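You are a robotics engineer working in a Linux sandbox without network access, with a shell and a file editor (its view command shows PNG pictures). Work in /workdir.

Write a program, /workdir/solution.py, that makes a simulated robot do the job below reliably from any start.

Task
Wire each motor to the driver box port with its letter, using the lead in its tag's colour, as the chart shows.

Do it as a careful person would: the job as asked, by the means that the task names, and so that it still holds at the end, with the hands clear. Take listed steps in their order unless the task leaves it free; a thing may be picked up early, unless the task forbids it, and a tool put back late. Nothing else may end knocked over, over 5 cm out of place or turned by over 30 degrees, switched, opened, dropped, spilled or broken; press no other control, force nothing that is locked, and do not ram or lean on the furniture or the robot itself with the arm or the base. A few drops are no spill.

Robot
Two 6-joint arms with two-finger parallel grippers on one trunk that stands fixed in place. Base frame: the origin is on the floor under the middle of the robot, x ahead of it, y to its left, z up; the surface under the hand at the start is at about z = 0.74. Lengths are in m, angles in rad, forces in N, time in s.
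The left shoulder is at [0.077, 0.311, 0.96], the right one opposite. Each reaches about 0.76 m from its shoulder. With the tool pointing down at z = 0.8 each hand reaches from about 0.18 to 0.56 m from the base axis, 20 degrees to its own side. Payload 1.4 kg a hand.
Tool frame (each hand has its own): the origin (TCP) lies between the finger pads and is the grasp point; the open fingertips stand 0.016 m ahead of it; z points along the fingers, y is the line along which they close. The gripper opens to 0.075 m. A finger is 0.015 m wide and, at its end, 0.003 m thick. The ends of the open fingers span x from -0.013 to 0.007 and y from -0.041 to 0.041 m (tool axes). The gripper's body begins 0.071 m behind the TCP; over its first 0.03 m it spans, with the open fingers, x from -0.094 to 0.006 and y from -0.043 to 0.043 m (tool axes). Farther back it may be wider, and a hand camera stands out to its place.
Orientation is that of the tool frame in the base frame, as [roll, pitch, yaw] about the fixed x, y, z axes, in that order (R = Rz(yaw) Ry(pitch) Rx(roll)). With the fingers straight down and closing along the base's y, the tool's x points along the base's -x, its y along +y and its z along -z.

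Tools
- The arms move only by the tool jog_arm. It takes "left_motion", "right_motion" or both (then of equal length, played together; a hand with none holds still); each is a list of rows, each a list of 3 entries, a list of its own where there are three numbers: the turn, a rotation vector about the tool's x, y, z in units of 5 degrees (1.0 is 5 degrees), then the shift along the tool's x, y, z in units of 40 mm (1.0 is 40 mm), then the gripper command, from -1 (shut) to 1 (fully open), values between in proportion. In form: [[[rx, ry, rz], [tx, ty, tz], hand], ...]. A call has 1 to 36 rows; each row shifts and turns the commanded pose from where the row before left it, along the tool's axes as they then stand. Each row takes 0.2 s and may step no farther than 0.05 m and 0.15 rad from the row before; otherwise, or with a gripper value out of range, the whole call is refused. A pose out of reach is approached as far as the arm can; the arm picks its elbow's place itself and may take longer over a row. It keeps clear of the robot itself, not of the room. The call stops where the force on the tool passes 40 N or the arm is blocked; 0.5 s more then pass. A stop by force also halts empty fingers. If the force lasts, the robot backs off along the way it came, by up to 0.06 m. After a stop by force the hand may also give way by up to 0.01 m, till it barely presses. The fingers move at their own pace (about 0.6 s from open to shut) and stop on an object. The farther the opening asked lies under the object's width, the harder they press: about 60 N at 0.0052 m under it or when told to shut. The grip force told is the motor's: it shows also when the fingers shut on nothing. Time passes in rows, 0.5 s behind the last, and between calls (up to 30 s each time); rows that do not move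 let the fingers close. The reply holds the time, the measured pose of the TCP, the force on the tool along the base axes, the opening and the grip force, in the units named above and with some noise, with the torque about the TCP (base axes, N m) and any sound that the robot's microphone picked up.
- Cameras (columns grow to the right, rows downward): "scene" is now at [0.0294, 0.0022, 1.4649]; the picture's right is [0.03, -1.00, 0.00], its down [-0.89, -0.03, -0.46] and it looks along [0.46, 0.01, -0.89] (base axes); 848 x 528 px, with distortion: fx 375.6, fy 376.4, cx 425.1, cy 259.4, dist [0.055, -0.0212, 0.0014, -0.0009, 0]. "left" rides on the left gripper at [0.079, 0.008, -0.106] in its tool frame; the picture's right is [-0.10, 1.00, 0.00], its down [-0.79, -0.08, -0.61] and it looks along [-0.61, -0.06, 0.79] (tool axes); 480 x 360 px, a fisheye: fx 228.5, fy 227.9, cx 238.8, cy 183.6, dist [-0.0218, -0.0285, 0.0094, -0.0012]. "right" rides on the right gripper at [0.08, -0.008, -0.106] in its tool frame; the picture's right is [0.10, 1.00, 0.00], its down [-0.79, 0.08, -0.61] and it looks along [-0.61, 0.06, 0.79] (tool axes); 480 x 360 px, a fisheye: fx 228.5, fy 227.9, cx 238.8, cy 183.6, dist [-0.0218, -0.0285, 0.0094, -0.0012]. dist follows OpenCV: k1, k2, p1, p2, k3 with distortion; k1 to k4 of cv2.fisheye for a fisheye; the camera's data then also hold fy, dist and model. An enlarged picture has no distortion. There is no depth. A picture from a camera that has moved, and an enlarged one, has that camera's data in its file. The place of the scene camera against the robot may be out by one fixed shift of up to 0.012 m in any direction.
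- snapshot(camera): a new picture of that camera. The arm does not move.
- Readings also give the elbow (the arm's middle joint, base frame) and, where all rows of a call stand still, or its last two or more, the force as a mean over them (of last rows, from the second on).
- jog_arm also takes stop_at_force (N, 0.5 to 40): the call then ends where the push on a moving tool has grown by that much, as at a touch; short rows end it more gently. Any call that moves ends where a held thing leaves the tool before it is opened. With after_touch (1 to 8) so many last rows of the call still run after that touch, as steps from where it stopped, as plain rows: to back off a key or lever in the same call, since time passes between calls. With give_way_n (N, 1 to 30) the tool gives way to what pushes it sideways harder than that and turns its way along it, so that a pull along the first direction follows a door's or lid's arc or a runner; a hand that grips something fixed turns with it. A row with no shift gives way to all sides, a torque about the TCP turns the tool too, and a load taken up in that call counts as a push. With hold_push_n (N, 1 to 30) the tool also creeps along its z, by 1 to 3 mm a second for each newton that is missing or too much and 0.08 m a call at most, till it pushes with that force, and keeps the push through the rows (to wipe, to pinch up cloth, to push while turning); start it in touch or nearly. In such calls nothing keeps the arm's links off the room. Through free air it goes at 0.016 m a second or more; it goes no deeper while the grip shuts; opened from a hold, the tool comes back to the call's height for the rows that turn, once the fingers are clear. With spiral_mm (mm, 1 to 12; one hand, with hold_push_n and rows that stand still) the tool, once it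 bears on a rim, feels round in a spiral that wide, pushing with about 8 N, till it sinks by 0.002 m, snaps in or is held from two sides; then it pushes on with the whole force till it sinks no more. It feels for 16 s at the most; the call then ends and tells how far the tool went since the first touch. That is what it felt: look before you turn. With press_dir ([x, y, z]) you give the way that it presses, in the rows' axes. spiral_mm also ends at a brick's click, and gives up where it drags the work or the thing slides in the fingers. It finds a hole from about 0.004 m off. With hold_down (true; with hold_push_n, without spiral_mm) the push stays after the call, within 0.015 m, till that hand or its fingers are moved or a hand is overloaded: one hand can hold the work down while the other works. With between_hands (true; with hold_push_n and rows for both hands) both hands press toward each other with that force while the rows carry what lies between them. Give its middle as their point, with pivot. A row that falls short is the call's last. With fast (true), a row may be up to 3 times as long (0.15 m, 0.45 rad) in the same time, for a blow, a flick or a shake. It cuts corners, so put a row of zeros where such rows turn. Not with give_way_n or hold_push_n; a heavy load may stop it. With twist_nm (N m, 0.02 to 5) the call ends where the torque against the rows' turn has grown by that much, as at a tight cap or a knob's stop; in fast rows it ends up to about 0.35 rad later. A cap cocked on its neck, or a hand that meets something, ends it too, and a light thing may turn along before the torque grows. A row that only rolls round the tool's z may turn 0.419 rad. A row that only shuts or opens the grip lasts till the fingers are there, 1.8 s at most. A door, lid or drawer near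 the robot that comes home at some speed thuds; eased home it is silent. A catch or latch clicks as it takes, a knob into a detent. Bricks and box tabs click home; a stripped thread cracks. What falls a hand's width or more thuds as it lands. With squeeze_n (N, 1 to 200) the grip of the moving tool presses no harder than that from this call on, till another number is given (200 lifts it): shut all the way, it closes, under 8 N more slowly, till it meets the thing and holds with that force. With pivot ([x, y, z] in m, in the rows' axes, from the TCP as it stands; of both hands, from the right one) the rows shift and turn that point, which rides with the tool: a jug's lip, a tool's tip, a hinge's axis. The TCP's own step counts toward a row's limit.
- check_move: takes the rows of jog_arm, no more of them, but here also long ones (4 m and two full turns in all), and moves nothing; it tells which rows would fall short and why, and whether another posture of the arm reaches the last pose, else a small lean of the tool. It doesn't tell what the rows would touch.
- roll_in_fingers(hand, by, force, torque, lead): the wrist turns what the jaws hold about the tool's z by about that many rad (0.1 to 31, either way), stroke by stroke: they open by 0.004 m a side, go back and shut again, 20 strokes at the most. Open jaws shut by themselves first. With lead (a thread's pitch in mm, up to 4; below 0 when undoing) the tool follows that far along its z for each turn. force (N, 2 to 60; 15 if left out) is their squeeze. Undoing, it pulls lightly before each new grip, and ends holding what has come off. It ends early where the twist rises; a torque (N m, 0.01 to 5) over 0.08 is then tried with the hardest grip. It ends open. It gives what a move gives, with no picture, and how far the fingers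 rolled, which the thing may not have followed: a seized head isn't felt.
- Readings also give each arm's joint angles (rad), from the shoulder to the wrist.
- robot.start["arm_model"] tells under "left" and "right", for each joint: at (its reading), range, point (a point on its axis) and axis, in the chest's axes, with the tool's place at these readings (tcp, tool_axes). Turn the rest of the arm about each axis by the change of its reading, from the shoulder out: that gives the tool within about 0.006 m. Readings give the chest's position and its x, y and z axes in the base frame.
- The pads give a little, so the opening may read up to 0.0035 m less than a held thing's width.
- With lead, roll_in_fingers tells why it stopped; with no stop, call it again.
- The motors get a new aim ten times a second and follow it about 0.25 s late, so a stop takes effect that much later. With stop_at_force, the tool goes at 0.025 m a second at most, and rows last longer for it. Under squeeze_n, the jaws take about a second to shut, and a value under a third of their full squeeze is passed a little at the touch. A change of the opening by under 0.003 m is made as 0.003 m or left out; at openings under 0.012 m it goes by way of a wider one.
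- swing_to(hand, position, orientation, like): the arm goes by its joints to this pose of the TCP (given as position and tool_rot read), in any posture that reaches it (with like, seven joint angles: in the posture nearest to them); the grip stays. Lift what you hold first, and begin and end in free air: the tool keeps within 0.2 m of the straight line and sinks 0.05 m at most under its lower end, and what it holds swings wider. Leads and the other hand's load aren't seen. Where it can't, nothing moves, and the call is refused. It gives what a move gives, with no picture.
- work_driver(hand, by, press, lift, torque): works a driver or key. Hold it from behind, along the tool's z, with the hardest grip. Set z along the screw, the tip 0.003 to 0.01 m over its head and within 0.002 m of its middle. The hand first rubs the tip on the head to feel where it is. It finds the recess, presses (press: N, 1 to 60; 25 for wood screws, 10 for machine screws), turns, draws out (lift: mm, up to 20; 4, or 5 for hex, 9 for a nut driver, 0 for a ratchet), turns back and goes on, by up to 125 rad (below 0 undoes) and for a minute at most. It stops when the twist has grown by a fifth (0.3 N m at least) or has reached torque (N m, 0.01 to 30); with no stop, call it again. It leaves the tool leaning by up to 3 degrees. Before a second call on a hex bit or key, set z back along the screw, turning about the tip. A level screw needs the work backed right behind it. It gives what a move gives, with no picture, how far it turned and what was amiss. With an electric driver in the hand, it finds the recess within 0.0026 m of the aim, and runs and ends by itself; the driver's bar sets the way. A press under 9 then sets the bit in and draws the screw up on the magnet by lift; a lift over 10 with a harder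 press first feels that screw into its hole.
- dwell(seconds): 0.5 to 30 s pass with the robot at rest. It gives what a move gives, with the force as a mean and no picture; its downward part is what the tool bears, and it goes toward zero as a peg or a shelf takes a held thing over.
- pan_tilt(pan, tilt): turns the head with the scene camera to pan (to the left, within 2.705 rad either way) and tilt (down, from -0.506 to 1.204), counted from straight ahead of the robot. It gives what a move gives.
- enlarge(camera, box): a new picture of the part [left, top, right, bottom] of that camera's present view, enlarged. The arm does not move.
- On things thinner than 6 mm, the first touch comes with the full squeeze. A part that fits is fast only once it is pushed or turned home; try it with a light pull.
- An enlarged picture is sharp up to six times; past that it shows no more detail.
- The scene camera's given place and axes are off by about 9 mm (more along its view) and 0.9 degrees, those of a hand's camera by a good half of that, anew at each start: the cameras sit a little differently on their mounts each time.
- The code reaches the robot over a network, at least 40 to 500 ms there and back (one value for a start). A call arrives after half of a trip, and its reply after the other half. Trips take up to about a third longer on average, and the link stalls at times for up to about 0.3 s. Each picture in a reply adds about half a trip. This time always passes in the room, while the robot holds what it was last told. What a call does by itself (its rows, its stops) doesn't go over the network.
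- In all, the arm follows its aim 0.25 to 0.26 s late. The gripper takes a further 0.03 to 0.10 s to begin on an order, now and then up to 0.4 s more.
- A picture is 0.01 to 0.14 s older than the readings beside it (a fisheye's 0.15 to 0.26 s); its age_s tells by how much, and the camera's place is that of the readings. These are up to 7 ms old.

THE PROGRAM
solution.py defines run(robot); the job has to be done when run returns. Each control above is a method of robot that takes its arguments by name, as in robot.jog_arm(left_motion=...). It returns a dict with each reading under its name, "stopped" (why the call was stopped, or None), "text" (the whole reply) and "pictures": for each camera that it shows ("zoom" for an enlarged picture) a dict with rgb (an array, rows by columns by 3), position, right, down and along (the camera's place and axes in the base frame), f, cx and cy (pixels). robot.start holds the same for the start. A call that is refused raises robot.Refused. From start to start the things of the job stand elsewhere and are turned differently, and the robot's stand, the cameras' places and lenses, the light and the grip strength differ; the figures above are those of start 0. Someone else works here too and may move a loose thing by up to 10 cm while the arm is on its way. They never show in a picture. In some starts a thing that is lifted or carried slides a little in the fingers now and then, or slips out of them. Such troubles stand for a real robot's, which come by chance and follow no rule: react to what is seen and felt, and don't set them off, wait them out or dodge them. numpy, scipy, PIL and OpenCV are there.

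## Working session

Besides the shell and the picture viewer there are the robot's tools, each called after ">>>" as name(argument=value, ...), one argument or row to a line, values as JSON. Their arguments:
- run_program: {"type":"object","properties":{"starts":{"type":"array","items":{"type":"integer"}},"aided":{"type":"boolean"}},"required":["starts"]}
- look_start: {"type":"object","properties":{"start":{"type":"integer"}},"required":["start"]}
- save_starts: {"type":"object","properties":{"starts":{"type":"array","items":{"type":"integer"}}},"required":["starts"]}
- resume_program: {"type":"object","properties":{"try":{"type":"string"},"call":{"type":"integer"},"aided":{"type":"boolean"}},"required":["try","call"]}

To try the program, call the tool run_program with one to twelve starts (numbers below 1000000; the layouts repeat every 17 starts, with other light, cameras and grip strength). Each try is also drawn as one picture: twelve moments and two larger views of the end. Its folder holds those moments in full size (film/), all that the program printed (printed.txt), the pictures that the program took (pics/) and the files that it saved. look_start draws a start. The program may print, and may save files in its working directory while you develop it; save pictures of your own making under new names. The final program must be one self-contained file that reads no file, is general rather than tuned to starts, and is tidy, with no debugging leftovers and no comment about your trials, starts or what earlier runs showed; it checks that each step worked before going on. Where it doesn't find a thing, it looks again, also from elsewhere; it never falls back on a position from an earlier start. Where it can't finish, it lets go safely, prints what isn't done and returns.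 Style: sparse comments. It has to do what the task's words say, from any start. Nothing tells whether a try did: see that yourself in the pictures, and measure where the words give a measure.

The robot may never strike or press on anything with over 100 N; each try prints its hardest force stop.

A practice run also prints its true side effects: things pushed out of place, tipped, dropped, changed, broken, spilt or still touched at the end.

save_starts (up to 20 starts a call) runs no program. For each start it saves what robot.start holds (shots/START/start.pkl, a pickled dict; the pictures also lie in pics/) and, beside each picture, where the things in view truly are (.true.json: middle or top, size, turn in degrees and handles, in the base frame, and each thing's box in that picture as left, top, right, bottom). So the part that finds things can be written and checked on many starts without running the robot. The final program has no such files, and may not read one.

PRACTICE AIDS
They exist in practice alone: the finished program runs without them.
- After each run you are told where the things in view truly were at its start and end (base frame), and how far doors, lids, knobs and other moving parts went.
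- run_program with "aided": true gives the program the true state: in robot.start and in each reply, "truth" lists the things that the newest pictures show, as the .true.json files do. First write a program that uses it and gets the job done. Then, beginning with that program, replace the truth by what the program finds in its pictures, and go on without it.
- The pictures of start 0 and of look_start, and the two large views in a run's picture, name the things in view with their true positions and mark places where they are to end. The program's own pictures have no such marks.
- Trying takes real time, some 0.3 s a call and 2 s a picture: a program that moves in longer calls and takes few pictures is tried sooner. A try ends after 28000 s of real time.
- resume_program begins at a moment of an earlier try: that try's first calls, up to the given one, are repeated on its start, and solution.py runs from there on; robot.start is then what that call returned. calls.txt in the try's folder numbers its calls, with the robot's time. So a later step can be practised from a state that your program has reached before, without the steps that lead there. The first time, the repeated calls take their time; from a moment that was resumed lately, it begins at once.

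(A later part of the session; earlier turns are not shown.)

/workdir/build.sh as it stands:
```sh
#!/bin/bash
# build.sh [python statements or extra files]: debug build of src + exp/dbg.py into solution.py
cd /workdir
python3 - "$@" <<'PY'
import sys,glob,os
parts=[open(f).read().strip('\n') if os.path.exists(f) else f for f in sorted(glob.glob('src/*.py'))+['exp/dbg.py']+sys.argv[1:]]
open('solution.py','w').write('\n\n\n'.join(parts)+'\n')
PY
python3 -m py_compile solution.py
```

```bash
cd /workdir && cat src/d_leads.py src/d_scene.py src/c_models.py
```

```text
class Patch:
    """The pixels around a place where a plug may be, for judging poses by the colours they predict."""

    def __init__(self, view, colour, centre):
        self.eye = view.eye
        across = unit(np.cross(centre - view.eye, view.camera[:3, 1]))
        steps = np.arange(-30, 30.1, 1.2) * MM
        points = centre + grid(steps, steps) @ [across, np.cross(unit(centre - view.eye), across)]
        pixels = view.project(points)
        self.rays, self.seen = unit(points - view.eye), view.sees(pixels, 0)
        tint, rgb = sample(view.tint(colour), pixels), sample(view.rgb, pixels)
        pale = np.clip((rgb.min(1) / GREY - 1.0) / 0.3, 0, 1)
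        dark = np.clip((0.8 - rgb.max(1) / GREY) / 0.25, 0, 1)
        self.votes = (2 * np.c_[tint, pale, dark, tint] - 1) * (1, 1.5, 1.5, 0.7) * self.seen[:, None]

    def match(self, plug):
        """The sum of the votes for a plug in that pose, and the share of its pixels that agree."""
        hits = ray_hits([PLUG_BODY, PLUG_NOSE, PLUG_CONE, PLUG_TAIL], apply(inverse(plug), self.eye), self.rays @ plug[:3, :3])
        covered = np.isfinite(hits.min(1)) & self.seen
        votes = self.votes[covered, hits[covered].argmin(1)]
        return float(votes.sum()), float(np.sum(votes > 0) / max(len(votes), 40))


def on_level(view, pixels, z):
    rays = view.rays(pixels)
    return view.eye + rays * ((z - view.eye[2]) / np.minimum(rays[:, 2], -0.02))[:, None]


def thick_spots(view, colour, z):
    """The middles, at height z, of the patches of a colour that are too thick to be cable."""
    mask = ((view.tint(colour) > 0.5) & (view.blocked < 0.01)).astype(np.uint8)
    if not len(rows):
        return np.zeros((0, 3))
    pixels = np.c_[columns, rows]
    size = norm(on_level(view, pixels, z) - view.eye) / view.focal[0]
    filled = cv2.morphologyEx(mask, cv2.MORPH_CLOSE, np.ones((3, 3), np.uint8))
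    cores = np.zeros_like(mask)
    cores[rows, columns] = (cv2.distanceTransform(filled, cv2.DIST_L2, 5)[rows, columns] - 0.5) * size > 3.7 * MM
    _, _, stats, middles = cv2.connectedComponentsWithStats(cores)
    order = np.argsort(-stats[1:, cv2.CC_STAT_AREA])[:8] + 1
    return on_level(view, middles[order], z) if len(order) else np.zeros((0, 3))


def fit_plug(view, colour, guesses, leeway):
    """Refines the guesses that match best; returns the best fit, with its match as agreement."""
    patch = Patch(view, colour, guesses[0][:3, 3])
    model, fits = PlugModel(colour), []
    for guess in sorted(guesses, key=lambda plug: -patch.match(plug)[0])[:3]:
        across = unit(np.cross(guess[:3, 3] - view.eye, UP))
        steps = np.arange(-5, 5.1, 0.7) * MM
        shifts = grid(steps, steps) @ [across, np.cross(UP, across)]
        guess = best_shift(view, model(apply(inverse(guess), view.eye)), guess, shifts, 0.7 * MM)
        fit = fit_model([view], model, guess, leeway)
        fit.votes, fit.agreement = patch.match(fit.frame)
        fits.append(fit)
    return max(fits, key=lambda fit: fit.votes * (0.5 + fit.share))


def lying_poses(middle, table_z):
    """A plug flat on the table, on its broad or its narrow side, in every direction."""
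    return [flat(*middle[:2], table_z + height, yaw) @ pose(turn([roll, 0, 0]))
            for roll, height in ((0, PLUG_BODY[1, 2]), (np.pi / 2, PLUG_BODY[1, 1]))
            for yaw in np.radians(np.arange(0, 360, 12))]


def find_plugs(view, colour, table_z, leeway):
    """The plugs of a colour that lie on the table, the surest first."""
    spots = thick_spots(view, colour, table_z + PLUG_BODY[1, 2])
    fits = [fit_plug(view, colour, lying_poses(spot, table_z), leeway) for spot in spots]
    found = []
    for fit in sorted(fits, key=lambda fit: -fit.agreement - fit.share):
        if fit.agreement > 0.75 and fit.share > 0.5 and all(gap(fit.frame, other.frame)[0] > 0.011 for other in found):
            found.append(fit)
    return found


def plug_near(view, colour, expected):
    """The plug that lies about as expected, though it may be propped up by its cable; or None."""
    z = expected[2, 3]
    spots = [spot for spot in thick_spots(view, colour, z) if norm(spot - expected[:3, 3]) < 0.035]
    tilts = [pose(Rotation.from_euler("xyz", angles, degrees=True).as_matrix())
             for angles in grid((-25, 0, 25), (-12, 0, 12, 24), (-12, 0, 12))]
    for spot in sorted(spots, key=lambda spot: norm(spot - expected[:3, 3]))[:3]:
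        level = flat(*spot, heading(expected))
        fits = [fit_plug(view, colour, [level], [0.01] * 3 + [0.08, 0.08, 0.2])]
        if fits[0].share < 0.85 or fits[0].agreement < 0.88:
            fits.append(fit_plug(view, colour, [level @ tilt for tilt in tilts], [0.01] * 3 + [0.2] * 3))
        fit = max(fits, key=lambda fit: fit.share + fit.agreement)
        if fit.share > 0.55 and fit.agreement > 0.7:
            return fit
    return None


def coloured_points(view, colour, z):
    """Where the view shows a colour, if that lies at height z; about one point in each square millimetre."""
    rows, columns = np.nonzero((view.tint(colour) > 0.5) & (view.blocked < 0.01))
    if not len(rows):
        return np.zeros((0, 3))
    points = on_level(view, np.c_[columns, rows], z)
    return points[np.unique(np.round(points[:, :2] / MM), axis=0, return_index=True)[1]]


def distances(points, others):
    """How far each point lies from the nearest of others, seen from above."""
    points = np.asarray(points, float)
    if not len(others):
        return np.full(points.shape[:-1], np.inf)
    return cKDTree(np.asarray(others)[:, :2]).query(points[..., :2])[0]


def strands(points):
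    """Frames on the cable's middle line, with x along it, wherever the points form one thin line."""
    if not len(points):
        return []
    tree, found = cKDTree(points), []
    for seed in points[np.unique(np.round(points[:, :2] / (5 * MM)), axis=0, return_index=True)[1]]:
        near = points[tree.query_ball_point(seed, 9 * MM)]
        if len(near) < 18:
            continue
        spread, axes = np.linalg.eigh(np.cov(near[:, :2].T))
        if spread[0] < (2.1 * MM) ** 2 and spread[1] > (4 * MM) ** 2:
            found.append(flat(*near.mean(0), np.arctan2(axes[1, 1], axes[0, 1])))
    return found
def pixel_box(view, points, margin=0):
    pixels = view.project(points)
    low = np.clip(pixels.min(0) - margin, 0, view.size - 12)
    high = np.clip(pixels.max(0) + margin, low + 12, view.size)
    return [int(round(value)) for value in (*low, *high)]


def top_view(view, image, frame, xs, ys, z):
    """The picture as it would lie on a level plane of frame; rows run along x, columns along y."""
    points = apply(frame, grid(xs, ys, [z]))
    return sample(image, view.project(points).reshape(len(xs), len(ys), 2))


def box_candidates(view, table_z):
    """Places where the picture looks like the lid of the driver box, best first."""
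    cell = 2 * MM
    fine = np.ones((320, 680), np.float32)
    for shape in vent_slots() + [top_letter("X", y) for y in PORT_Y]:
        cv2.fillPoly(fine, [np.round((np.array(shape)[:, 1::-1] - BOX[0, 1::-1]) / cell * 8).astype(np.int32)], 0.0)
    lid = cv2.GaussianBlur(cv2.resize(fine, (85, 40), interpolation=cv2.INTER_AREA), (0, 0), 1.1)[1:-1, 1:-1]
    xs, ys = np.arange(0.2, 0.9, cell), np.arange(-0.6, 0.6, cell)
    found = []
    for yaw in np.radians(np.arange(-30, 31, 3)):
        frame = flat(0, 0, table_z, yaw)
        match = cv2.matchTemplate(top_view(view, view.layer("grey"), frame, xs, ys, BOX[1, 2]), lid, cv2.TM_CCOEFF_NORMED)
        row, column = np.unravel_index(np.argmax(match), match.shape)
        shift = (xs[row] - 1.5 * cell, ys[column] - 1.5 * cell - BOX[0, 1], 0)
        found.append((float(match[row, column]), frame @ pose(at=shift)))
    return [frame for _, frame in sorted(found, key=lambda item: -item[0])]


def letter_scores(views, rig, near, height, y, z):
    """How much a letter that lies flat on the rig looks like each known one (either way of contrast)."""
    middle = apply(rig, (near + height / 2, y, z))
    view = min(views, key=lambda v: norm(v.project(middle) - v.size / 2))
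    us, vs = np.linspace(-0.48, 0.48, 41), np.linspace(-0.09, 1.09, 50)
    patch = top_view(view, view.rgb, rig, near + height * vs, y - height * us, z)
    ground = np.median(patch[8:-8, [1, 2, 3, -4, -3, -2]].reshape(-1, 3), 0)
    ink = norm(patch - ground).astype(np.float32)
    scores = {}
    for letter, outline in GLYPHS.items():
        glyph = np.zeros((42, 31), np.float32)
        cv2.fillPoly(glyph, [np.round((np.array(outline) * 0.415 + (15, 0)) * 16).astype(np.int32)], 1.0, shift=4)
        scores[letter] = float(cv2.matchTemplate(ink, cv2.GaussianBlur(glyph, (0, 0), 1.3), cv2.TM_CCOEFF_NORMED).max())
    return scores, ground


def best_order(scores, names):
    return max(itertools.permutations(names), key=lambda order: sum(row[name] for row, name in zip(scores, order)))


def read_labels(views, rig):
    """The ports' letters, and the letter and colour of each motor's tag, from left to right."""
    ports = [letter_scores(views, rig, 5.5 * MM, 21.7 * MM, y, BOX[1, 2])[0] for y in PORT_Y]
    tags = [letter_scores(views, rig, 1.7 * MM, 9.5 * MM, y, 47.7 * MM) for y in MOTOR_Y]
    tints = [{colour: colour_strength(ground, colour) / ground.max() for colour in COLOURS} for _, ground in tags]
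    return best_order(ports, GLYPHS), best_order([scores for scores, _ in tags], GLYPHS), best_order(tints, COLOURS)
COLOURS = ("red", "yellow", "green", "blue")

# Rig frame: the origin is on the table under the middle of the box's front, x points into the box.
PORT_Y = np.array([57, 19, -19, -57]) * MM
MOTOR_Y = np.array([220, 142, -142, -220]) * MM
SOCKET_Z = 35 * MM
BOX = np.array([(0, -85, 0), (80, 85, 74.2)]) * MM
SOCKET_BLOCK = np.array([(-0.2, -14, 23.6), (13, 14, 47.6)]) * MM
MOTOR_BODY = np.array([(12.6, -21, 0), (54, 21, 56)]) * MM
MOTOR_PLATE = np.array([(-0.3, -36, 0), (59.5, 36, 3.5)]) * MM
MOTOR_SHAFT = np.array([(30, -3, 56), (36, 3, 80)]) * MM
FRONT = np.array([-1.0, 0.0, 0.0])

# Outlines of the letters, in hundredths of their height.
GLYPHS = {
    "X": [(-25, 100), (-6, 100), (-1, 65), (4, 100), (24, 100), (15, 53), (26, 0), (6, 0), (-1, 38), (-8, 0),
          (-27, 0), (-17, 53)],
    "Y": [(-26, 100), (-7, 100), (-1, 65), (5, 100), (25, 100), (8, 32), (8, 0), (-10, 0), (-10, 32)],
    "Z": [(-21, 100), (21, 100), (21, 84), (-3, 18), (20, 18), (20, 0), (-23, 0), (-23, 18), (-1, 82), (-21, 82)],
    "E": [(-21, 100), (20, 100), (20, 82), (-1, 82), (-1, 61), (19, 61), (19, 42), (-1, 42), (-1, 19), (21, 19),
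          (21, 0), (-21, 0)],
}

# Plug frame: the origin is the middle of the body, x points along the nose.
PLUG_BODY = np.array([(-13, -8, -6.5), (13, 8, 6.5)]) * MM
PLUG_NOSE = np.array([(13, -5.8, -2.65), (21, 5.8, 2.65)]) * MM
PLUG_CONE = np.array([(-21, -2.8, -2.8), (-13, 2.8, 2.8)]) * MM
PLUG_TAIL = np.array([(-30, -1.6, -1.6), (-21, 1.6, 1.6)]) * MM
CABLE_RADIUS = 2 * MM

# Tool frame: the corner of the fingers that comes lowest when the tool leans forward.
APEX = np.array([6, 0, 15]) * MM
FULL_OPENING = 0.075


def at_y(box, y):
    return box + (0, y, 0)


RIG_SOLIDS = np.array([BOX] + [at_y(part, y) for y in MOTOR_Y for part in (SOCKET_BLOCK, MOTOR_BODY, MOTOR_SHAFT)])


def upright_rectangle(x, y, z, half_width, half_height):
    return [(x, y + a * half_width, z + b * half_height) for a, b in ((-1, -1), (1, -1), (1, 1), (-1, 1))]


def level_rectangle(near, far, y, half_width, z):
    return [(near, y - half_width, z), (far, y - half_width, z), (far, y + half_width, z), (near, y + half_width, z)]


def vent_slots():
    return [level_rectangle(40.1 * MM, 70.65 * MM, (59.4 - 8.85 * i) * MM, 1.9 * MM, BOX[1, 2]) for i in range(14)]


def top_letter(letter, y):
    return [((5.5 + 0.217 * v) * MM, y - 0.217 * u * MM, BOX[1, 2]) for u, v in GLYPHS[letter]]


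class RigModel:
    """The edges of the driver box and the four motors; letters are those over the ports, once known."""

    def __init__(self, letters=""):
        parts = [polygon_edges(slot, UP, pitch=8 * MM) for slot in vent_slots()]
        for y in PORT_Y:
            parts.append(polygon_edges(upright_rectangle(0, y, SOCKET_Z - 0.1 * MM, 6.5 * MM, 3.6 * MM), FRONT))
        for y, letter in zip(PORT_Y, letters):
            front = [(0, y - 0.19 * u * MM, (49.2 + 0.193 * v) * MM) for u, v in GLYPHS[letter]]
            parts += [polygon_edges(front, FRONT, pitch=2.5 * MM), polygon_edges(top_letter(letter, y), UP, pitch=4 * MM)]
        for y in MOTOR_Y:
            hole = upright_rectangle(-0.25 * MM, y, SOCKET_Z + 0.1 * MM, 6.5 * MM, 3.6 * MM)
            tag = level_rectangle(1.05 * MM, 11.8 * MM, y, 11.9 * MM, 47.7 * MM)
            parts += [polygon_edges(hole, FRONT), polygon_edges(tag, UP, pitch=3 * MM)]
            for x, side in itertools.product((8.7 * MM, 50.8 * MM), (-1, 1)):
                parts.append(ring_edges(np.array([x, y + side * 27.05 * MM, 4.5 * MM]), UP, 3.8 * MM, 8))
        self.fixed = Edges.join(parts)

    def __call__(self, eye):
        parts = [self.fixed, outline_edges(*BOX, 2 * MM, eye, pitch=8 * MM)]
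        for y in MOTOR_Y:
            parts.append(outline_edges(*at_y(SOCKET_BLOCK, y), 0.8 * MM, eye, pitch=2.5 * MM))
            parts.append(outline_edges(*at_y(MOTOR_PLATE, y), 0.5 * MM, eye, dark_inside=True, pitch=6 * MM))
        edges = Edges.join(parts)
        return [(edges.pick(~hidden_by(RIG_SOLIDS, edges.points, eye, 1.1 * MM)), "white")]


class PlugModel:
    def __init__(self, colour, nose=True):
        self.colour, self.nose = colour, nose

    def __call__(self, eye):
        spacing = dict(pitch=1.2 * MM, trim=0.3 * MM)
        body = outline_edges(*PLUG_BODY, 1.4 * MM, eye, **spacing)
        root, tail = np.array([-13 * MM, 0, 0]), np.array([-21 * MM, 0, 0])
        tail_end = np.array([(-40, -3.2, -3.2), (-13.5, 3.2, 3.2)]) * MM
        parts = [body.pick(~hidden_by([tail_end], body.points, eye, 0))]
        if unit(eye - root) @ FRONT > 0.35:
            ring = ring_edges(root, FRONT, 3.95 * MM, 24)
            ring = ring.pick(ring.dark @ unit(eye * (0, 1, 1)) > 0)
            ring.dark *= -1
            side = unit(np.cross(FRONT, eye))
            flanks = Edges.join([line_edges(root + s * side * 3.95 * MM, tail + s * side * 2.9 * MM, -s * side, **spacing)
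                                 for s in (-1, 1)])
            behind = flanks.points + (flanks.points - eye) * ((root[0] - flanks.points[:, :1]) / (flanks.points - eye)[:, :1])
            parts += [ring, flanks.pick(np.all(np.abs(behind[:, 1:]) < PLUG_BODY[1, 1:] - MM, 1))]
        layers = [(Edges.join(parts), self.colour)]
        if self.nose:
            nose = outline_edges(*PLUG_NOSE, 0.2 * MM, eye, **spacing)
            layers.append((nose.pick(~hidden_by([PLUG_BODY], nose.points, eye, -0.4 * MM)), "white"))
        return layers


def finger_edges(opening):
    parts = []
    for side in (-1, 1):
        def point(x, out, z):
            return np.array([x * MM, side * (opening / 2 + out * MM), z * MM])
        parts.append(line_edges(point(6, 2.85, 13), point(6.9, 6.75, -10), (0, -side, 0), pitch=MM))
        parts.append(line_edges(point(5.5, 0.3, 14.8), point(5.5, 2, 14.8), (0, 0, -1), pitch=0.15 * MM, trim=0))
        parts.append(line_edges(point(-9, 0, 13.3), point(-15, 0, 6.6), (0, side, 0), pitch=MM))
    return Edges.join(parts)


def hand_hulls(opening):
    """Convex pieces that together enclose the fingers and the gripper's body, in the tool frame."""
    tip = [(7, 0, 16), (7, 3, 16), (-8, 0, 16), (-8, 3, 16), (7, 0, -14), (7, 8, -14), (-35, 0, -14), (-35, 8, -14)]
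    base = tip[4:] + [(9, 0, -71), (9, 24, -71), (9, 26, -45), (-75, 0, -50), (-100, 0, -71), (-100, 24, -71)]
    hulls = [(np.array(part) * MM + (0, opening / 2, 0)) * (1, side, 1) for part in (tip, base) for side in (-1, 1)]
    return hulls + [grid((-0.1, 0.012), (-0.05, 0.05), (-0.11, -0.066))]


def block(view, hull, margin):
    """Marks the part of the view that a convex body covers."""
    pairs = np.array(list(itertools.combinations(hull, 2)))
    points = np.concatenate([pairs[:, 0] + share * (pairs[:, 1] - pairs[:, 0]) for share in (0, 0.33, 0.67, 1)])
    outline = cv2.convexHull(np.clip(view.project(points), -5000, 5000).astype(np.int32))
    cv2.fillConvexPoly(view.blocked, outline, 1.0)
    width = 2 * margin * view.focal[0] / norm(np.mean(hull, 0) - view.eye) + 2
    cv2.polylines(view.blocked, [outline], True, 1.0, int(round(width)))


def corners(box):
    return grid(*np.transpose(box))
```

```bash
cd /workdir && cat src/a_geom.py src/b_edges.py; ./build.sh "STRICT=True"
```

```text
MM = 0.001
UP = np.array([0.0, 0.0, 1.0])
GREY = 120.0


def pose(rot=None, at=(0, 0, 0)):
    out = np.eye(4)
    out[:3, :3] = np.eye(3) if rot is None else rot
    out[:3, 3] = at
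    return out


def inverse(frame):
    return pose(frame[:3, :3].T, -frame[:3, :3].T @ frame[:3, 3])


def apply(frame, points):
    return np.asarray(points, float) @ frame[:3, :3].T + frame[:3, 3]


def turn(vector):
    return Rotation.from_rotvec(vector).as_matrix()


def turn_of(rot):
    return Rotation.from_matrix(rot).as_rotvec()


def flat(x, y, z, yaw):
    return pose(turn([0, 0, yaw]), (x, y, z))


def heading(frame):
    return float(np.arctan2(frame[1, 0], frame[0, 0]))


def wrap(angle):
    return (angle + np.pi) % (2 * np.pi) - np.pi


def norm(vectors):
    return np.linalg.norm(vectors, axis=-1)


def unit(vectors):
    vectors = np.asarray(vectors, float)
    return vectors / np.maximum(norm(vectors), 1e-12)[..., None]


def grid(*axes):
    return np.stack(np.meshgrid(*axes, indexing="ij"), -1).reshape(-1, len(axes))


def camera_pose(picture):
    axes = np.array([picture["right"], picture["down"], picture["along"]], float).T
    return pose(Rotation.from_matrix(axes).as_matrix(), picture["position"])


def balanced(rgb):
    """Scales the channels so that the room's greys come out neutral and the table near GREY."""
    pixels = rgb[::4, ::4].reshape(-1, 3)
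    pixels = pixels[pixels.mean(1) > 0.55 * np.percentile(pixels.mean(1), 80)] + 1
    cast = np.median(pixels / pixels.mean(1, keepdims=True), 0)
    return rgb * (GREY / np.clip(np.median(pixels.mean(1)), 70, 160) / cast).astype(np.float32)


class View:
    """A picture together with its camera's pose in some frame."""

    def __init__(self, picture, camera=None):
        self.rgb = balanced(np.asarray(picture["rgb"], np.float32))
        self.camera = camera_pose(picture) if camera is None else camera
        self.focal = np.array([picture["f"], picture.get("fy", picture["f"])], float)
        self.centre = np.array([picture["cx"], picture["cy"]], float) - PIXEL_ORIGIN
        self.model = picture.get("model")
        self.dist = np.array(picture.get("dist", np.zeros(5)), float)
        self.size = np.array(self.rgb.shape[1::-1])
        self.blocked = np.zeros(self.rgb.shape[:2], np.float32)
        self.layers = {}

    @property
    def eye(self):
        return self.camera[:3, 3]

    def project(self, points):
        local = (np.asarray(points, float) - self.eye) @ self.camera[:3, :3]
        k = self.dist
        if self.model == "fisheye":
            radius = np.maximum(norm(local[..., :2]), 1e-9)
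            angle = np.minimum(np.arctan2(radius, local[..., 2]), 1.7)
            a2 = angle * angle
            bent = angle * (1 + a2 * (k[0] + a2 * (k[1] + a2 * (k[2] + a2 * k[3]))))
            return local[..., :2] * (bent / radius)[..., None] * self.focal + self.centre
        xy = local[..., :2] / np.maximum(local[..., 2:], 1e-4)
        if self.model == "radial":
            x, y = xy[..., 0], xy[..., 1]
            r2 = np.minimum(x * x + y * y, 3.0)
            gain = 1 + r2 * (k[0] + r2 * (k[1] + r2 * k[4]))
            xy = np.stack([x * gain + 2 * k[2] * x * y + k[3] * (r2 + 2 * x * x),
                           y * gain + 2 * k[3] * x * y + k[2] * (r2 + 2 * y * y)], -1)
        return xy * self.focal + self.centre

    def rays(self, pixels):
        xy = ((np.asarray(pixels, float) - self.centre) / self.focal).reshape(-1, 1, 2)
        if self.model == "fisheye":
            xy = cv2.fisheye.undistortPoints(xy, np.eye(3), self.dist)
        elif self.model == "radial":
            xy = cv2.undistortPoints(xy, np.eye(3), self.dist)
        return unit(np.c_[xy[:, 0], np.ones(len(xy))] @ self.camera[:3, :3].T)

    def sees(self, pixels, margin=3):
        inside = np.all((pixels >= margin) & (pixels <= self.size - 1 - margin), -1)
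        if self.model == "fisheye":
            inside &= norm((pixels - self.centre) / self.focal) < 0.98
        return inside & (sample(self.blocked, pixels) < 0.01)

    def layer(self, name):
        """'white' is high on pale things only; a colour's name gives that colour's strength."""
        if name not in self.layers:
            if name == "grey":
                self.layers[name] = self.rgb.mean(2)
            elif name == "white":
                self.layers[name] = cv2.GaussianBlur(self.rgb, (0, 0), 0.5).min(2)
            else:
                self.layers[name] = colour_strength(self.rgb, name)
        return self.layers[name]

    def tint(self, colour):
        """From 0 to 1: how surely each pixel has this colour."""
        if (colour,) not in self.layers:
            smooth = cv2.GaussianBlur(self.rgb, (0, 0), 0.7)
            self.layers[colour,] = np.clip((colour_strength(smooth, colour) / (smooth.max(2) + 20) - 0.14) / 0.16, 0, 1)
        return self.layers[colour,]

    def slope(self, name, blur):
        blur = max(blur, 1.0)
        smooth = cv2.GaussianBlur(self.layer(name), (0, 0), blur)
        slope = np.dstack([cv2.Sobel(smooth, cv2.CV_32F, 1, 0), cv2.Sobel(smooth, cv2.CV_32F, 0, 1)]) * blur / 3
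        return slope * (self.blocked < 0.01)[..., None]


def sample(image, pixels):
    pixels = np.clip(np.asarray(pixels, np.float32), -1e4, 1e4)
    listed = pixels.reshape(-1, 2)
    count = len(listed)
    padded = np.pad(listed, ((0, 512 - count % 512), (0, 0))).reshape(-1, 512, 2)
    values = cv2.remap(image, padded, None, cv2.INTER_LINEAR, borderMode=cv2.BORDER_REPLICATE)
    return values.reshape((-1,) + image.shape[2:])[:count].reshape(pixels.shape[:-1] + image.shape[2:])


def colour_strength(rgb, colour):
    red, green, blue = np.moveaxis(rgb, -1, 0)
    if colour == "red":
        return red - np.maximum(green, blue) - np.maximum(green - blue, 0)
    if colour == "yellow":
        return np.minimum(red, 1.2 * green) - blue
    if colour == "green":
        return green - np.maximum(red, blue)
    return blue - 0.5 * (red + green)
class Edges:
    """Points on a model's edges, each with its tangent and the direction of its darker side."""

    def __init__(self, rows):
        self.rows = np.asarray(rows, float).reshape(-1, 4, 3)
        self.points, self.along, self.dark, self.facing = np.moveaxis(self.rows, 1, 0)

    @staticmethod
    def join(parts):
        return Edges(np.concatenate([part.rows for part in parts]))

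    def pick(self, chosen):
        return Edges(self.rows[chosen])


def line_edges(start, end, dark, facing=(0, 0, 0), pitch=2 * MM, trim=0.8 * MM):
    start, end = np.asarray(start, float), np.asarray(end, float)
    length = norm(end - start) - 2 * trim
    count = max(1, int(round(length / pitch))) if length > 0 else 0
    along = unit(end - start)
    return Edges([[start + along * (trim + length * (i + 0.5) / count), along, dark, facing] for i in range(count)])


def polygon_edges(corners, facing, dark_inside=True, **spacing):
    corners, facing = np.asarray(corners, float), np.asarray(facing, float)
    following = np.roll(corners, -1, 0)
    side = np.sign(np.cross(corners, following).sum(0) @ facing) * (1 if dark_inside else -1)
    return Edges.join([line_edges(a, b, side * np.cross(facing, unit(b - a)), facing, **spacing)
                       for a, b in zip(corners, following)])


def ring_edges(centre, axis, radius, count):
    """A circle that is darker outside."""
    first = unit(np.cross(axis, (0.3, 1, 0.2)))
    outward = Rotation.from_rotvec(np.outer(np.arange(count) * 2 * np.pi / count, axis)).apply(first)
    return Edges([[centre + radius * out, np.cross(axis, out), out, axis] for out in outward])


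def outline_edges(low, high, rounding, eye, dark_inside=False, **spacing):
    """The silhouette of a rounded box as seen from eye."""
    bounds = np.array([np.add(low, rounding), np.subtract(high, rounding)])
    parts = []
    for axis in range(3):
        a, b = (axis + 1) % 3, (axis + 2) % 3
        for i, j in ((0, 0), (0, 1), (1, 0), (1, 1)):
            start, corner = bounds[0].copy(), np.zeros(3)
            start[[a, b]] = bounds[i, a], bounds[j, b]
            corner[[a, b]] = 2 * i - 1, 2 * j - 1
            shown = corner * (eye - start) > rounding
            if shown[a] == shown[b]:
                continue
            end = start.copy()
            end[axis] = bounds[1, axis]
            out = unit(np.cross(end - start, eye - start))
            out *= np.sign(out @ corner)
            parts.append(line_edges(start + rounding * out, end + rounding * out, -out if dark_inside else out, **spacing))
    return Edges.join(parts) if parts else Edges([])


def ray_hits(boxes, origins, rays, slack=0.0):
    """For each ray and box (low, high): after how many of its lengths the ray enters the box, or infinity."""
    boxes, origins = np.asarray(boxes), np.asarray(origins)[..., None, :]
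    rays = np.where(np.abs(rays) < 1e-9, 1e-9, rays)[:, None]
    near, far = (boxes[:, 0] + slack - origins) / rays, (boxes[:, 1] - slack - origins) / rays
    enter, leave = np.minimum(near, far).max(2), np.maximum(near, far).min(2)
    return np.where((enter < leave) & (leave > 0), enter, np.inf)


def hidden_by(boxes, points, eye, slack=0.7 * MM):
    return np.any(ray_hits(boxes, points, eye - points, slack) < 1, 1)


class Trace:
    """A model's edges as they fall into one view."""

    def __init__(self, view, frame, edges, layer):
        rot = frame[:3, :3]
        points = apply(frame, edges.points)
        pixels = view.project(points)
        slope = np.stack([view.project(points + 1e-5 * axis) - pixels for axis in rot.T], -1) / 1e-5
        scale = np.linalg.norm(slope, axis=(1, 2)) / np.sqrt(2)
        along = np.einsum("nij,nj->ni", slope, edges.along)
        across = unit(along[:, ::-1] * (1, -1))
        darkward = np.einsum("ni,nij,nj->n", across, slope, edges.dark) / np.maximum(scale, 1e-9)
        across *= np.sign(darkward)[:, None]
        frontal = np.einsum("ni,ni->n", edges.facing @ rot.T, unit(view.eye - points))
        keep = view.sees(pixels) & (np.abs(darkward) > 0.28) & (norm(along) > 0.25 * scale)
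        keep &= (frontal > 0.2) | ~edges.facing.any(1)
        self.view, self.image, self.kept = view, view.layer(layer), keep
        self.points, self.pixels, self.scale = edges.points[keep], pixels[keep], scale[keep]
        self.along, self.across = along[keep], across[keep]
        shift = np.einsum("ni,nij->nj", self.across, slope[keep])
        self.jacobian = np.c_[shift, np.cross(self.points, shift)]

    def search(self, coarseness):
        """For each point: how far off the picture's edge lies, its contrast, and the step (pixels)."""
        step = np.maximum(0.2 * MM * self.scale, 0.4) * coarseness
        offsets = np.arange(-13, 14)
        run = unit(self.along) * np.maximum(0.4 * MM * norm(self.along), 0.6)[:, None]
        spots = (self.pixels[:, None, None] + (step[:, None] * offsets)[:, :, None, None] * self.across[:, None, None]
                 + np.arange(-2, 3)[:, None] * run[:, None, None])
        profile = sample(self.image, spots).mean(2)
        fall = -gaussian_filter1d(profile, 1.6, axis=1, order=1, mode="nearest") * 4.0
        peaks = (fall[:, 1:-1] >= fall[:, :-2]) & (fall[:, 1:-1] > fall[:, 2:])
        favour = np.exp(-0.5 * (offsets[1:-1] / 5.5) ** 2) * (np.abs(offsets[1:-1]) <= 10)
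        best = np.argmax(np.sqrt(np.maximum(fall[:, 1:-1], 0)) * peaks * favour, 1) + 1
        rows = np.arange(len(best))
        before, top, after = fall[rows, best - 1], fall[rows, best], fall[rows, best + 1]
        fraction = np.clip(0.5 * (after - before) / np.maximum(2 * top - before - after, 1e-6), -0.5, 0.5)
        return (offsets[best] + fraction) * step, np.where(best > 2, np.maximum(top, 0), 0), step


class Fit:
    def __init__(self, frame, share, support, spread):
        self.frame, self.share, self.support, self.spread = frame, share, support, spread


def fit_model(views, model, frame, leeway, stages=(3, 2, 1.4, 1, 1), contrast=14.0):
    """Refines a model's pose on its edges.

    model(eye) lists (edges, layer); leeway is the doubt about frame, along and about its own axes.
    """
    prior = np.diag(np.asarray(leeway, float) ** -2.0)
    first, share, support, normal = frame, 0.0, 0, prior
    for coarseness in stages:
        parts = model(apply(inverse(frame), views[0].eye))
        traces = [Trace(view, frame, edges, layer) for view in views for edges, layer in parts if len(edges.rows)]
        traces = [trace for trace in traces if len(trace.points)]
        if not traces:
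            return Fit(frame, 0.0, 0, np.linalg.inv(prior))
        offset, strength, step = np.concatenate([trace.search(coarseness) for trace in traces], 1)
        jacobian = np.concatenate([trace.jacobian for trace in traces]) / step[:, None]
        offset = offset / step
        trust = np.clip(strength / contrast - 0.3, 0, 1)
        gone = inverse(first) @ frame
        gone = np.r_[gone[:3, 3], turn_of(gone[:3, :3])]
        change = np.zeros(6)
        for width in (8, 5, 3.5, 2.5, 2.5):
            miss = offset - jacobian @ change
            weight = trust * np.maximum(1 - (miss / width) ** 2, 0) ** 2
            normal = jacobian.T @ (jacobian * weight[:, None]) + prior
            change = np.linalg.solve(normal, jacobian.T @ (weight * offset) - prior @ gone)
        frame = frame @ pose(turn(change[3:]), change[:3])
        agreed = (np.abs(offset - jacobian @ change) < 1.5) & (trust > 0.2)
        share, support = float(agreed.mean()), int(agreed.sum())
    return Fit(frame, share, support, np.linalg.inv(normal))


def slide_model(view, parts, frame, reach):
    """Turns the model about the camera to where its edges meet the most contrast."""
    votes, scale = 0.0, None
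    for edges, layer in parts:
        trace = Trace(view, frame, edges, layer)
        if not len(trace.points):
            continue
        if scale is None:
            scale, middle = float(np.median(trace.scale)), trace.pixels.mean(0)
            stride = max(1.0, 0.6 * MM * scale)
            span = np.arange(-round(reach * scale / stride), round(reach * scale / stride) + 1) * stride
            shifts = grid(span, span)
        slope = view.slope(layer, stride)
        thin = slice(None, None, 1 + len(trace.points) // 250)
        fall = -np.einsum("snk,nk->sn", sample(slope, trace.pixels[thin] + shifts[:, None]), trace.across[thin])
        votes = votes + np.tanh(fall / 15).sum(1)
    if scale is None:
        return frame
    before, after = view.rays([middle, middle + shifts[np.argmax(votes)]])
    return pose(at=view.eye) @ pose(turn(np.cross(before, after))) @ pose(at=-view.eye) @ frame


def best_shift(view, parts, frame, shifts, blur):
    """Of the shifts (in the view's frame), the one at which the model's edges meet the most contrast."""
    votes = np.zeros(len(shifts))
    for edges, layer in parts:
        trace = Trace(view, frame, edges, layer)
        if len(trace.points):
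            thin = slice(None, None, 1 + len(trace.points) // 120)
            pixels = view.project(apply(frame, trace.points[thin]) + shifts[:, None])
            slope = view.slope(layer, blur * float(np.median(trace.scale)))
            votes += np.tanh(-np.einsum("snk,nk->sn", sample(slope, pixels), trace.across[thin]) / 15).sum(1) * thin.step
    return pose(at=shifts[np.argmax(votes)]) @ frame
```

>>> run_program(
  starts=[7],
)

```text
start 7: the program ran to its end; ended at 264 s after 215 calls; force stops 0; side effects: rig yellow lead is still touched; picture: runs/018_start7/film.png
truly, at the start (base frame, m): red lead middle [0.573, -0.321, 0.743]; red plug middle [0.676, -0.314, 0.746], turned -103.0 degrees; red plug middle [0.663, -0.373, 0.746], turned -103.0 degrees; yellow lead middle [0.412, 0.503, 0.743]; yellow plug middle [0.512, 0.474, 0.746], turned -123.0 degrees; yellow plug middle [0.479, 0.424, 0.746], turned -123.0 degrees; green lead middle [0.424, -0.5, 0.743]; green plug middle [0.524, -0.474, 0.746], turned -59.0 degrees; green plug middle [0.493, -0.423, 0.746], turned -59.0 degrees; blue lead middle [0.58, 0.343, 0.743]; blue plug middle [0.677, 0.308, 0.746], turned -93.0 degrees; blue plug middle [0.681, 0.368, 0.746], turned -93.0 degrees
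truly, at the end (base frame, m): red lead middle [0.412, 0.119, 0.758]; red plug middle [0.497, 0.22, 0.776], turned -90.0 degrees; red plug middle [0.497, 0.019, 0.775], turned -91.0 degrees; yellow lead middle [0.382, 0.085, 0.76]; yellow plug middle [0.456, 0.142, 0.779], turned -89.0 degrees; yellow plug middle [0.497, 0.057, 0.776], turned -90.0 degrees; green lead middle [0.424, -0.5, 0.743]; green plug middle [0.524, -0.474, 0.746], turned -59.0 degrees; green plug middle [0.493, -0.423, 0.746], turned -59.0 degrees; blue lead middle [0.412, -0.12, 0.758]; blue plug middle [0.497, -0.22, 0.776], turned -90.0 degrees; blue plug middle [0.497, -0.019, 0.775], turned -90.0 degrees; wiring chart middle [0.728, 0.034, 0.873], turned -98.0 degrees
Not done: motor Y is not wired to port Y with the yellow lead.
Not done: motor Z is not wired to port Z with the green lead.
```

```bash
cd /workdir && cut -c1-230 runs/018_start7/log.txt
```

```text
[5 4s] rig [494.5   9.2 761.8] [0.3 0.5 0.1] 0.91 931 ('Y', 'X', 'E', 'Z') ('X', 'Y', 'Z', 'E') ('red', 'yellow', 'green', 'blue')
[8 8s]  wide rig 0.69 354
[9 8s]  rig 0.77 163 [0.3 0.  0.2] moved at socket [-0.   0.6  0. ]
[9 8s]   offset [-15.5  10.5  -1.3] [ 0.  -0.3  2. ]
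[13 15s]  wide rig 0.68 382
[14 15s]  rig 0.79 171 [0.2 0.  0.2] moved at socket [0.3 0.3 0.2]
[14 15s]   offset [-16.5  15.3   1. ] [-1.3 -3.4 -0.8]
[17 19s] CHECKPOINT 17 
[17 19s] plug red [ 152.  -372.4    6.3] [ -1.6  -0.1 -13.9] 0.93 0.96
[17 19s] plug red [ 165.4 -314.     6.3] [ -3.    0.3 -14.4] 0.90 0.95
[17 19s] CARRY red right None [ 165.4 -314.     6.5] [  0.    0.  -14.4] [ 165.4 -314.    36.5] [  0.    0.  -14.4] [  97.8 -314.    41.5] [  0.    0.  -14.4] [ -60.  -314.    41.5] [  0.    0.  -14.4] [ -80. -144.   50.] [ 0.  0.
[19 24s]  seen [ 3.1  7.3 -9. ] [-1.2 -0.7  2. ] 1.00 0.95
[21 25s]  plug 1.00 0.93 [  0.3  -0.5 -11.8] miss [ 1.8 -2.6 21.1]
[23 26s]  plug 0.96 0.89 [  0.2  -0.9 -11.8] miss [ 0.5 -0.7  1.6]
[26 29s]   held [-1.1  0.3 -0. ] [1.7 0.  0.7] 1.00 39 0.0149
[32 41s] CHECKPOINT 32 
[32 41s] plug red [ -89.8 -193.2    6.2] [  1.7   0.3 -55.9] 0.89 0.97
[32 41s] plug red [-83.2  78.6   6.2] [-1.9  0.  44.9] 0.94 0.96
[32 41s] CARRY red right 0.019 [ -89.8 -193.2    6.5] [  0.    0.  -55.9] [ -89.8 -193.2   36.5] [  0.    0.  -55.9] [-80.  -1.  55.] [0. 0. 0.] [-58.  19.  38.] [0. 0. 0.]
[34 46s]  seen [ 5.6 -2.  -2.7] [-3.1 -3.3 -0.8] 1.00 0.95
[36 47s]  plug 1.00 0.95 [ -3.4  -3.3 -56.3] miss [ 4.5 -1.5 17. ]
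[38 49s]  plug 1.00 0.92 [ -3.8  -3.6 -56.3] miss [ 0.3 -1.5  0.9]
[41 52s]   held [-1.2 -0.  -0.8] [-2.6 -0.5  0.3] 1.00 39 0.0149
[43 55s]  wide rig 0.68 416
[44 55s]  rig 0.84 84 [0.2 0.1 0.1] moved at socket [-0.3  0.3  0.5]
[44 55s]   offset [-19.6  17.6  10.1] [-1.5  0.8  0.5]
[44 55s]   held [-0.9  0.2 -0.8] [-2.9 -0.8  1.1] 0.97 38 0.0149
[44 55s]   place [-48.6   1.9  12.2] [ 0.5  3.9 -0.3]
[47 57s]  rig 0.80 77 [0.2 0.1 0.1] moved at socket [ 2.4 -0.7  0.4]
[47 57s]   offset [-21.9  18.4  10.3] [-1.4  1.5  0.5]
[47 57s]   held [-0.1  0.3 -1. ] [-1.5 -1.1  1.1] 1.00 39 0.0149
[47 57s]   place [-22.5  -2.5  -3. ] [ 1.   0.4 -0.1]
[49 59s]   before [-8.9  0.5 -0.1]
[50 62s]   wiggled [-3.9  1.3  1.1]
[51 65s]    SAYS ['heard: snap']
[51 65s]   pushed [0.3 2.4 1.1] None True
[52 66s]   pulled [-0.9  3.2  1.6]
[58 73s] CHECKPOINT 58 
[58 73s] plug blue [169.3 368.4   6.3] [ 0.3 -0.  -2. ] 0.91 0.92
[58 73s] plug blue [166.2 308.5   6.3] [ 0.8 -0.1 -2.1] 0.88 0.92
[58 73s] TOW blue left [  4.3 362.5  16. ] [ 180.    15.  -129.5] [ 11.7 361.4  61.6] [ 167.8    7.2 -131.9] [-63.3 361.8  61.6] [ 167.8    7.2 -129.2] [-95.8 362.5  19. ] [-180.    15.  -126.2]
[60 78s]  cable [1.8 1.1 2. ]
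[62 80s]  gripped 0.0023 [-0.1  2.5  2. ] [-0.6 -0.2  0.3]
[68 88s] CHECKPOINT 68 
[68 88s] plug blue [ 62.6 305.6   6.3] [ 0.7 -0.1 -2.4] 0.84 0.92
[68 88s] plug blue [ 62.  390.8   6.4] [ 0.  -0.1  1.3] 0.87 0.91
[68 88s] CARRY blue left None [ 62.6 305.6   6.5] [ 0.   0.  -2.4] [ 62.6 305.6  36.5] [ 0.   0.  -2.4] [ 25.9 305.6  41.5] [ 0.   0.  -2.4] [-60.  305.6  41.5] [ 0.   0.  -2.4] [-80.  135.6  50. ] [  0.   0. -45.] [-80. -79.  48.
[70 92s]  seen [ 5.6 -0.3 -3.4] [ 0.5 -0.6 -0.3] 1.00 0.95
[72 94s]  plug 1.00 0.93 [ 0.3 -0.9 -2.5] miss [-1.5 -1.2 17.1]
[75 96s]  plug 0.96 0.77 [ 0.4 -0.6 -2.8] miss [ 3.  -0.9  0.4]
[80 100s]  plug 0.95 0.73 [ 0.3 -0.6 -3.1] miss [ 1.2 -0.2 -0.8]
[83 102s]   held [-1.6  0.3  0.9] [1.6 0.8 1.5] 1.00 38 0.0147
[89 114s] CHECKPOINT 89 
[89 114s] plug blue [-78.8 -76.8   6.2] [  1.2   2.4 -49.7] 0.90 0.93
[89 114s] plug blue [-56.  199.6   6.3] [-2.4  0.1 50.4] 0.90 0.95
[89 114s] CARRY blue left -0.019 [-56.  199.6   6.5] [ 0.   0.  50.4] [-56.  199.6  36.5] [ 0.   0.  50.4] [-80.   1.  55.] [0. 0. 0.] [-58. -19.  38.] [0. 0. 0.]
[91 118s]  seen [ 4.9 -2.2 -2.2] [ 0.5 -1.1  1.5] 1.00 0.93
[93 119s]  plug 1.00 0.91 [ 0.5 -1.1 52.2] miss [-1.4  2.8 15. ]
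[95 121s]  plug 0.97 0.85 [ 0.3 -1.  51.9] miss [-0.1 -1.3 -0.3]
[98 123s]   held [-3.5  0.1  0.8] [-0.5 -0.2  0.3] 1.00 37 0.0149
[100 126s]  wide rig 0.78 428
[101 126s]  rig 0.65 67 [0.3 0.1 0.1] moved at socket [1.4 1.3 0.9]
[101 126s]   offset [-16.2  10.9   1. ] [-0.7  3.6  2.2]
[101 126s]   held [-3.5 -0.3  0.8] [-0.3 -0.4 -1.3] 1.00 37 0.0149
[101 126s]   place [-46.    1.    4.3] [ 0.8  3.4 -0.7]
[104 129s]  rig 0.65 70 [0.3 0.1 0.1] moved at socket [ 1.1 -1.   1.3]
[104 129s]   offset [-17.3  11.6   0.1] [-1.1  4.2  2.1]
[104 129s]   held [-3.4 -0.   0.7] [-1.1 -0.4  0.1] 0.92 34 0.0149
[104 129s]   place [-19.5   3.1  -2.5] [-0.1  0.6  1.8]
[106 131s]   before [-10.1  -1.    1.1]
[107 134s]   wiggled [-8.1  0.1  2.4]
[108 136s]   wiggled [-7.8  0.2  2.2]
[109 138s]   wiggled [-7.8  0.3  1.5]
[110 141s]    SAYS ['heard: snap']
[110 141s]   pushed [-1.9 -0.   1.2] None True
[111 142s]   pulled [-4.7 -2.5  1. ]
[117 150s] CHECKPOINT 117 
[117 150s] plug red [-59.1  95.2   6.4] [ 0.4 -0.1 14.8] 0.90 0.95
[117 150s] CARRY red left 0.22 [-59.1  95.2   6.5] [ 0.   0.  14.8] [-59.1  95.2  36.5] [ 0.   0.  14.8] [-80. 200.  55.] [0. 0. 0.] [-58. 220.  38.] [0. 0. 0.]
[119 155s]  seen [-2.4 -1.1 -0.7] [1.1 3.5 0.9] 1.00 0.95
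[121 156s]  plug 1.00 0.91 [ 0.7  3.9 15.9] miss [-3.6  0.  14.8]
[123 157s]  plug 0.84 0.78 [ 1.2  3.8 14.6] miss [-0.8  0.8 -0.4]
[126 160s]   held [-1.1 -0.   0.8] [1.2 0.4 0.1] 0.92 34 0.0147
[128 162s]  wide rig 0.65 343
[129 162s]  rig 0.52 61 [0.5 0.1 0.2] moved at socket [ 1.6 -0.  -0.5]
[129 162s]   offset [-18.2   9.7   1.3] [ 0.  -0.1  2.3]
[129 162s]   held [-3.3  0.3  1.2] [-0.2  0.9  0.9] 0.92 33 0.0147
[129 162s]   place [-50.6  -2.6   4.9] [-1.7 -3.4  0.3]
[132 165s]  rig 0.59 79 [0.5 0.1 0.2] moved at socket [-0.2 -0.1 -0.2]
[132 165s]   offset [-18.1  10.    1.4] [ 0.2 -0.2  2.3]
[132 165s]   held [-2.8  0.3  1.2] [0.2 0.6 0.9] 0.92 34 0.0147
[132 165s]   place [-17.8   0.8   0.7] [ 0.2 -0.6 -0.2]
[134 167s]   before [-11.1   0.4   0.3]
[135 170s]   wiggled [-10.    0.6   0.6]
[136 173s]    SAYS ['heard: snap']
[136 173s]   pushed [-3.   0.2  1.8] None True
[137 174s]   pulled [-3.9 -0.3  1.4]
[143 180s] CHECKPOINT 143 
[143 180s] plug blue [-61.4 -93.3   6.4] [  0.8  -0.4 -16.7] 0.96 0.94
[143 180s] CARRY blue right -0.22 [-61.4 -93.3   6.5] [  0.    0.  -16.7] [-61.4 -93.3  36.5] [  0.    0.  -16.7] [ -80. -200.   55.] [0. 0. 0.] [ -58. -220.   38.] [0. 0. 0.]
[145 185s]  seen [-3.1  0.6  0.8] [-0.9  3.1 -0.4] 1.00 0.92
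[147 186s]  plug 1.00 0.87 [ -0.9   3.4 -17.4] miss [-4.  -0.1 15.7]
[149 188s]  plug 0.96 0.66 [ -1.    3.1 -17.2] miss [-1.3  0.5  0.2]
[152 191s]   held [-0.2  0.1 -0. ] [-1.3 -0.1  0.4] 1.00 39 0.0147
[154 193s]  wide rig 0.62 299
[155 193s]  rig 0.58 72 [0.5 0.1 0.2] moved at socket [ 0.7  0.6 -0.2]
[155 193s]   offset [-18.3  12.1  11.7] [-0.4 -3.2 -0.6]
[155 193s]   held [-1.5  0.1  0.2] [-1.2  0.3  0.6] 0.92 36 0.0147
[155 193s]   place [-44.7  -5.9   5.4] [-1.6 -4.   0.1]
[158 195s]  rig 0.59 85 [0.4 0.1 0.2] moved at socket [-0.7 -0.8  0.5]
[158 195s]   offset [-17.6  12.9  10.9] [-0.4 -3.6 -0.7]
[158 195s]   held [-1.6  0.4  0.3] [-0.7 -0.2  1.9] 0.89 34 0.0147
[158 195s]   place [-19.2   0.3  -0.9] [ 0.1 -1.   1.2]
[160 197s]   before [-9.7  1.4  1.2]
[161 200s]   wiggled [-6.9  0.8  2.5]
[162 202s]   wiggled [-6.7  0.9  2.3]
[163 205s]   wiggled [-6.2  0.7  2.1]
[164 208s]    SAYS ['heard: snap']
[164 208s]   pushed [-0.6  0.6  0.8] None True
[165 209s]   pulled [-1.3  0.6  1.3]
[171 215s] CHECKPOINT 171 
[171 215s] plug yellow [-31.9 424.3   6.3] [  0.1  -2.  -35. ] 0.99 0.94
[171 215s] plug yellow [  0.9 474.5   6.3] [  0.   -2.2 -35.7] 0.97 0.94
[171 215s] CARRY yellow left 0.057 [-31.9 424.3   6.5] [  0.   0. -35.] [-31.9 424.3  36.5] [  0.   0. -35.] [-42.7 424.3  41.5] [  0.   0. -35.] [-67.9 424.3  41.5] [  0.   0. -35.] [-80.  77.  55.] [0. 0. 0.] [-58.  57.  38.] [0
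[173 220s]  seen [-0.9 -0.2 -0.7] [0.7 0.1 1.4] 1.00 0.96
[175 221s]  plug 0.99 0.93 [  0.1   0.5 -33.6] miss [ 2.3  0.2 19.2]
[177 222s]  plug 0.94 0.91 [ -0.5   0.3 -34.1] miss [ 2.9  0.  -0. ]
[179 224s]  plug 0.89 0.92 [ -0.1   0.4 -34.6] miss [ 2.1 -0.6 -0.7]
[182 226s]   held [-3.2  0.1  1.9] [ 0.6 -1.2  0.5] 1.00 37 0.0149
[184 230s]  wide rig 0.67 385
[185 230s]  rig 0.46 48 [0.5 0.1 0.2] moved at socket [ 2.5  0.3 -1.1]
[185 230s]   offset [-18.6  14.7  -0.3] [1.1 0.  3.6]
[185 230s]   held [-2.7 -0.1  1.8] [ 0.7 -1.4  0. ] 0.92 34 0.0149
[185 230s]   place [-43.8   6.5   1.6] [ 0.  -0.2 -1.9]
[188 232s]  rig 0.45 47 [0.5 0.1 0.2] moved at socket [0.7 1.8 1.1]
[189 232s]  wide rig 0.65 379
[190 232s]  rig 0.46 48 [0.5 0.1 0.1] moved at socket [ 2.1 -0.1 -0.1]
[190 232s]   offset [-18.7  12.4  -1.1] [0.4 0.2 3.4]
[190 232s]   held [-2.5 -0.2  1.8] [ 1.  -1.6 -0.6] 0.95 35 0.0149
[190 232s]   place [-18.6  -0.3  -0.4] [ 0.7 -0.3  0.2]
[192 235s]   before [-10.3  -0.4   1. ]
[193 238s]   wiggled [-7.6  0.   1.4]
[194 241s]    SAYS ['heard: snap']
[194 241s]   pushed [-2.8 -0.7  0.7] None True
[195 242s]   pulled [-4.  -2.5  0.4]
[201 250s] CHECKPOINT 201 
[201 250s] plug yellow [-112.1  260.9    6.3] [-1.   1.2 66.8] 0.96 0.98
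[201 250s] CARRY yellow left 0.14200000000000002 [-112.1  260.9    6.5] [ 0.   0.  66.8] [-112.1  260.9   36.5] [ 0.   0.  66.8] [-80. 162.  55.] [0. 0. 0.] [-58. 142.  38.] [0. 0. 0.]
[203 254s]  seen [ 3.4  0.6 -1.3] [ 1.6 -0.9 -0.3] 1.00 0.95
[205 255s]  plug 0.99 0.95 [ 1.6 -0.5 66.7] miss [ 0.3 -2.9 16. ]
[207 256s]  plug 0.99 0.91 [ 1.2 -0.6 66.5] miss [ 1.1 -1.   0.7]
[210 259s]   held [-2.7  0.1  0.9] [2.3 0.1 0.4] 1.00 37 0.0149
[212 262s]  wide rig 0.59 345
[213 262s]  rig 0.38 47 [0.5 0.1 0.2] moved at socket [0.9 0.9 0.3]
[214 262s]  wide rig 0.59 344
[215 262s]  rig 0.38 48 [0.5 0.1 0.2] moved at socket [0.8 1.  0.3]
[215 262s] SETBACK the socket is not to be seen
```

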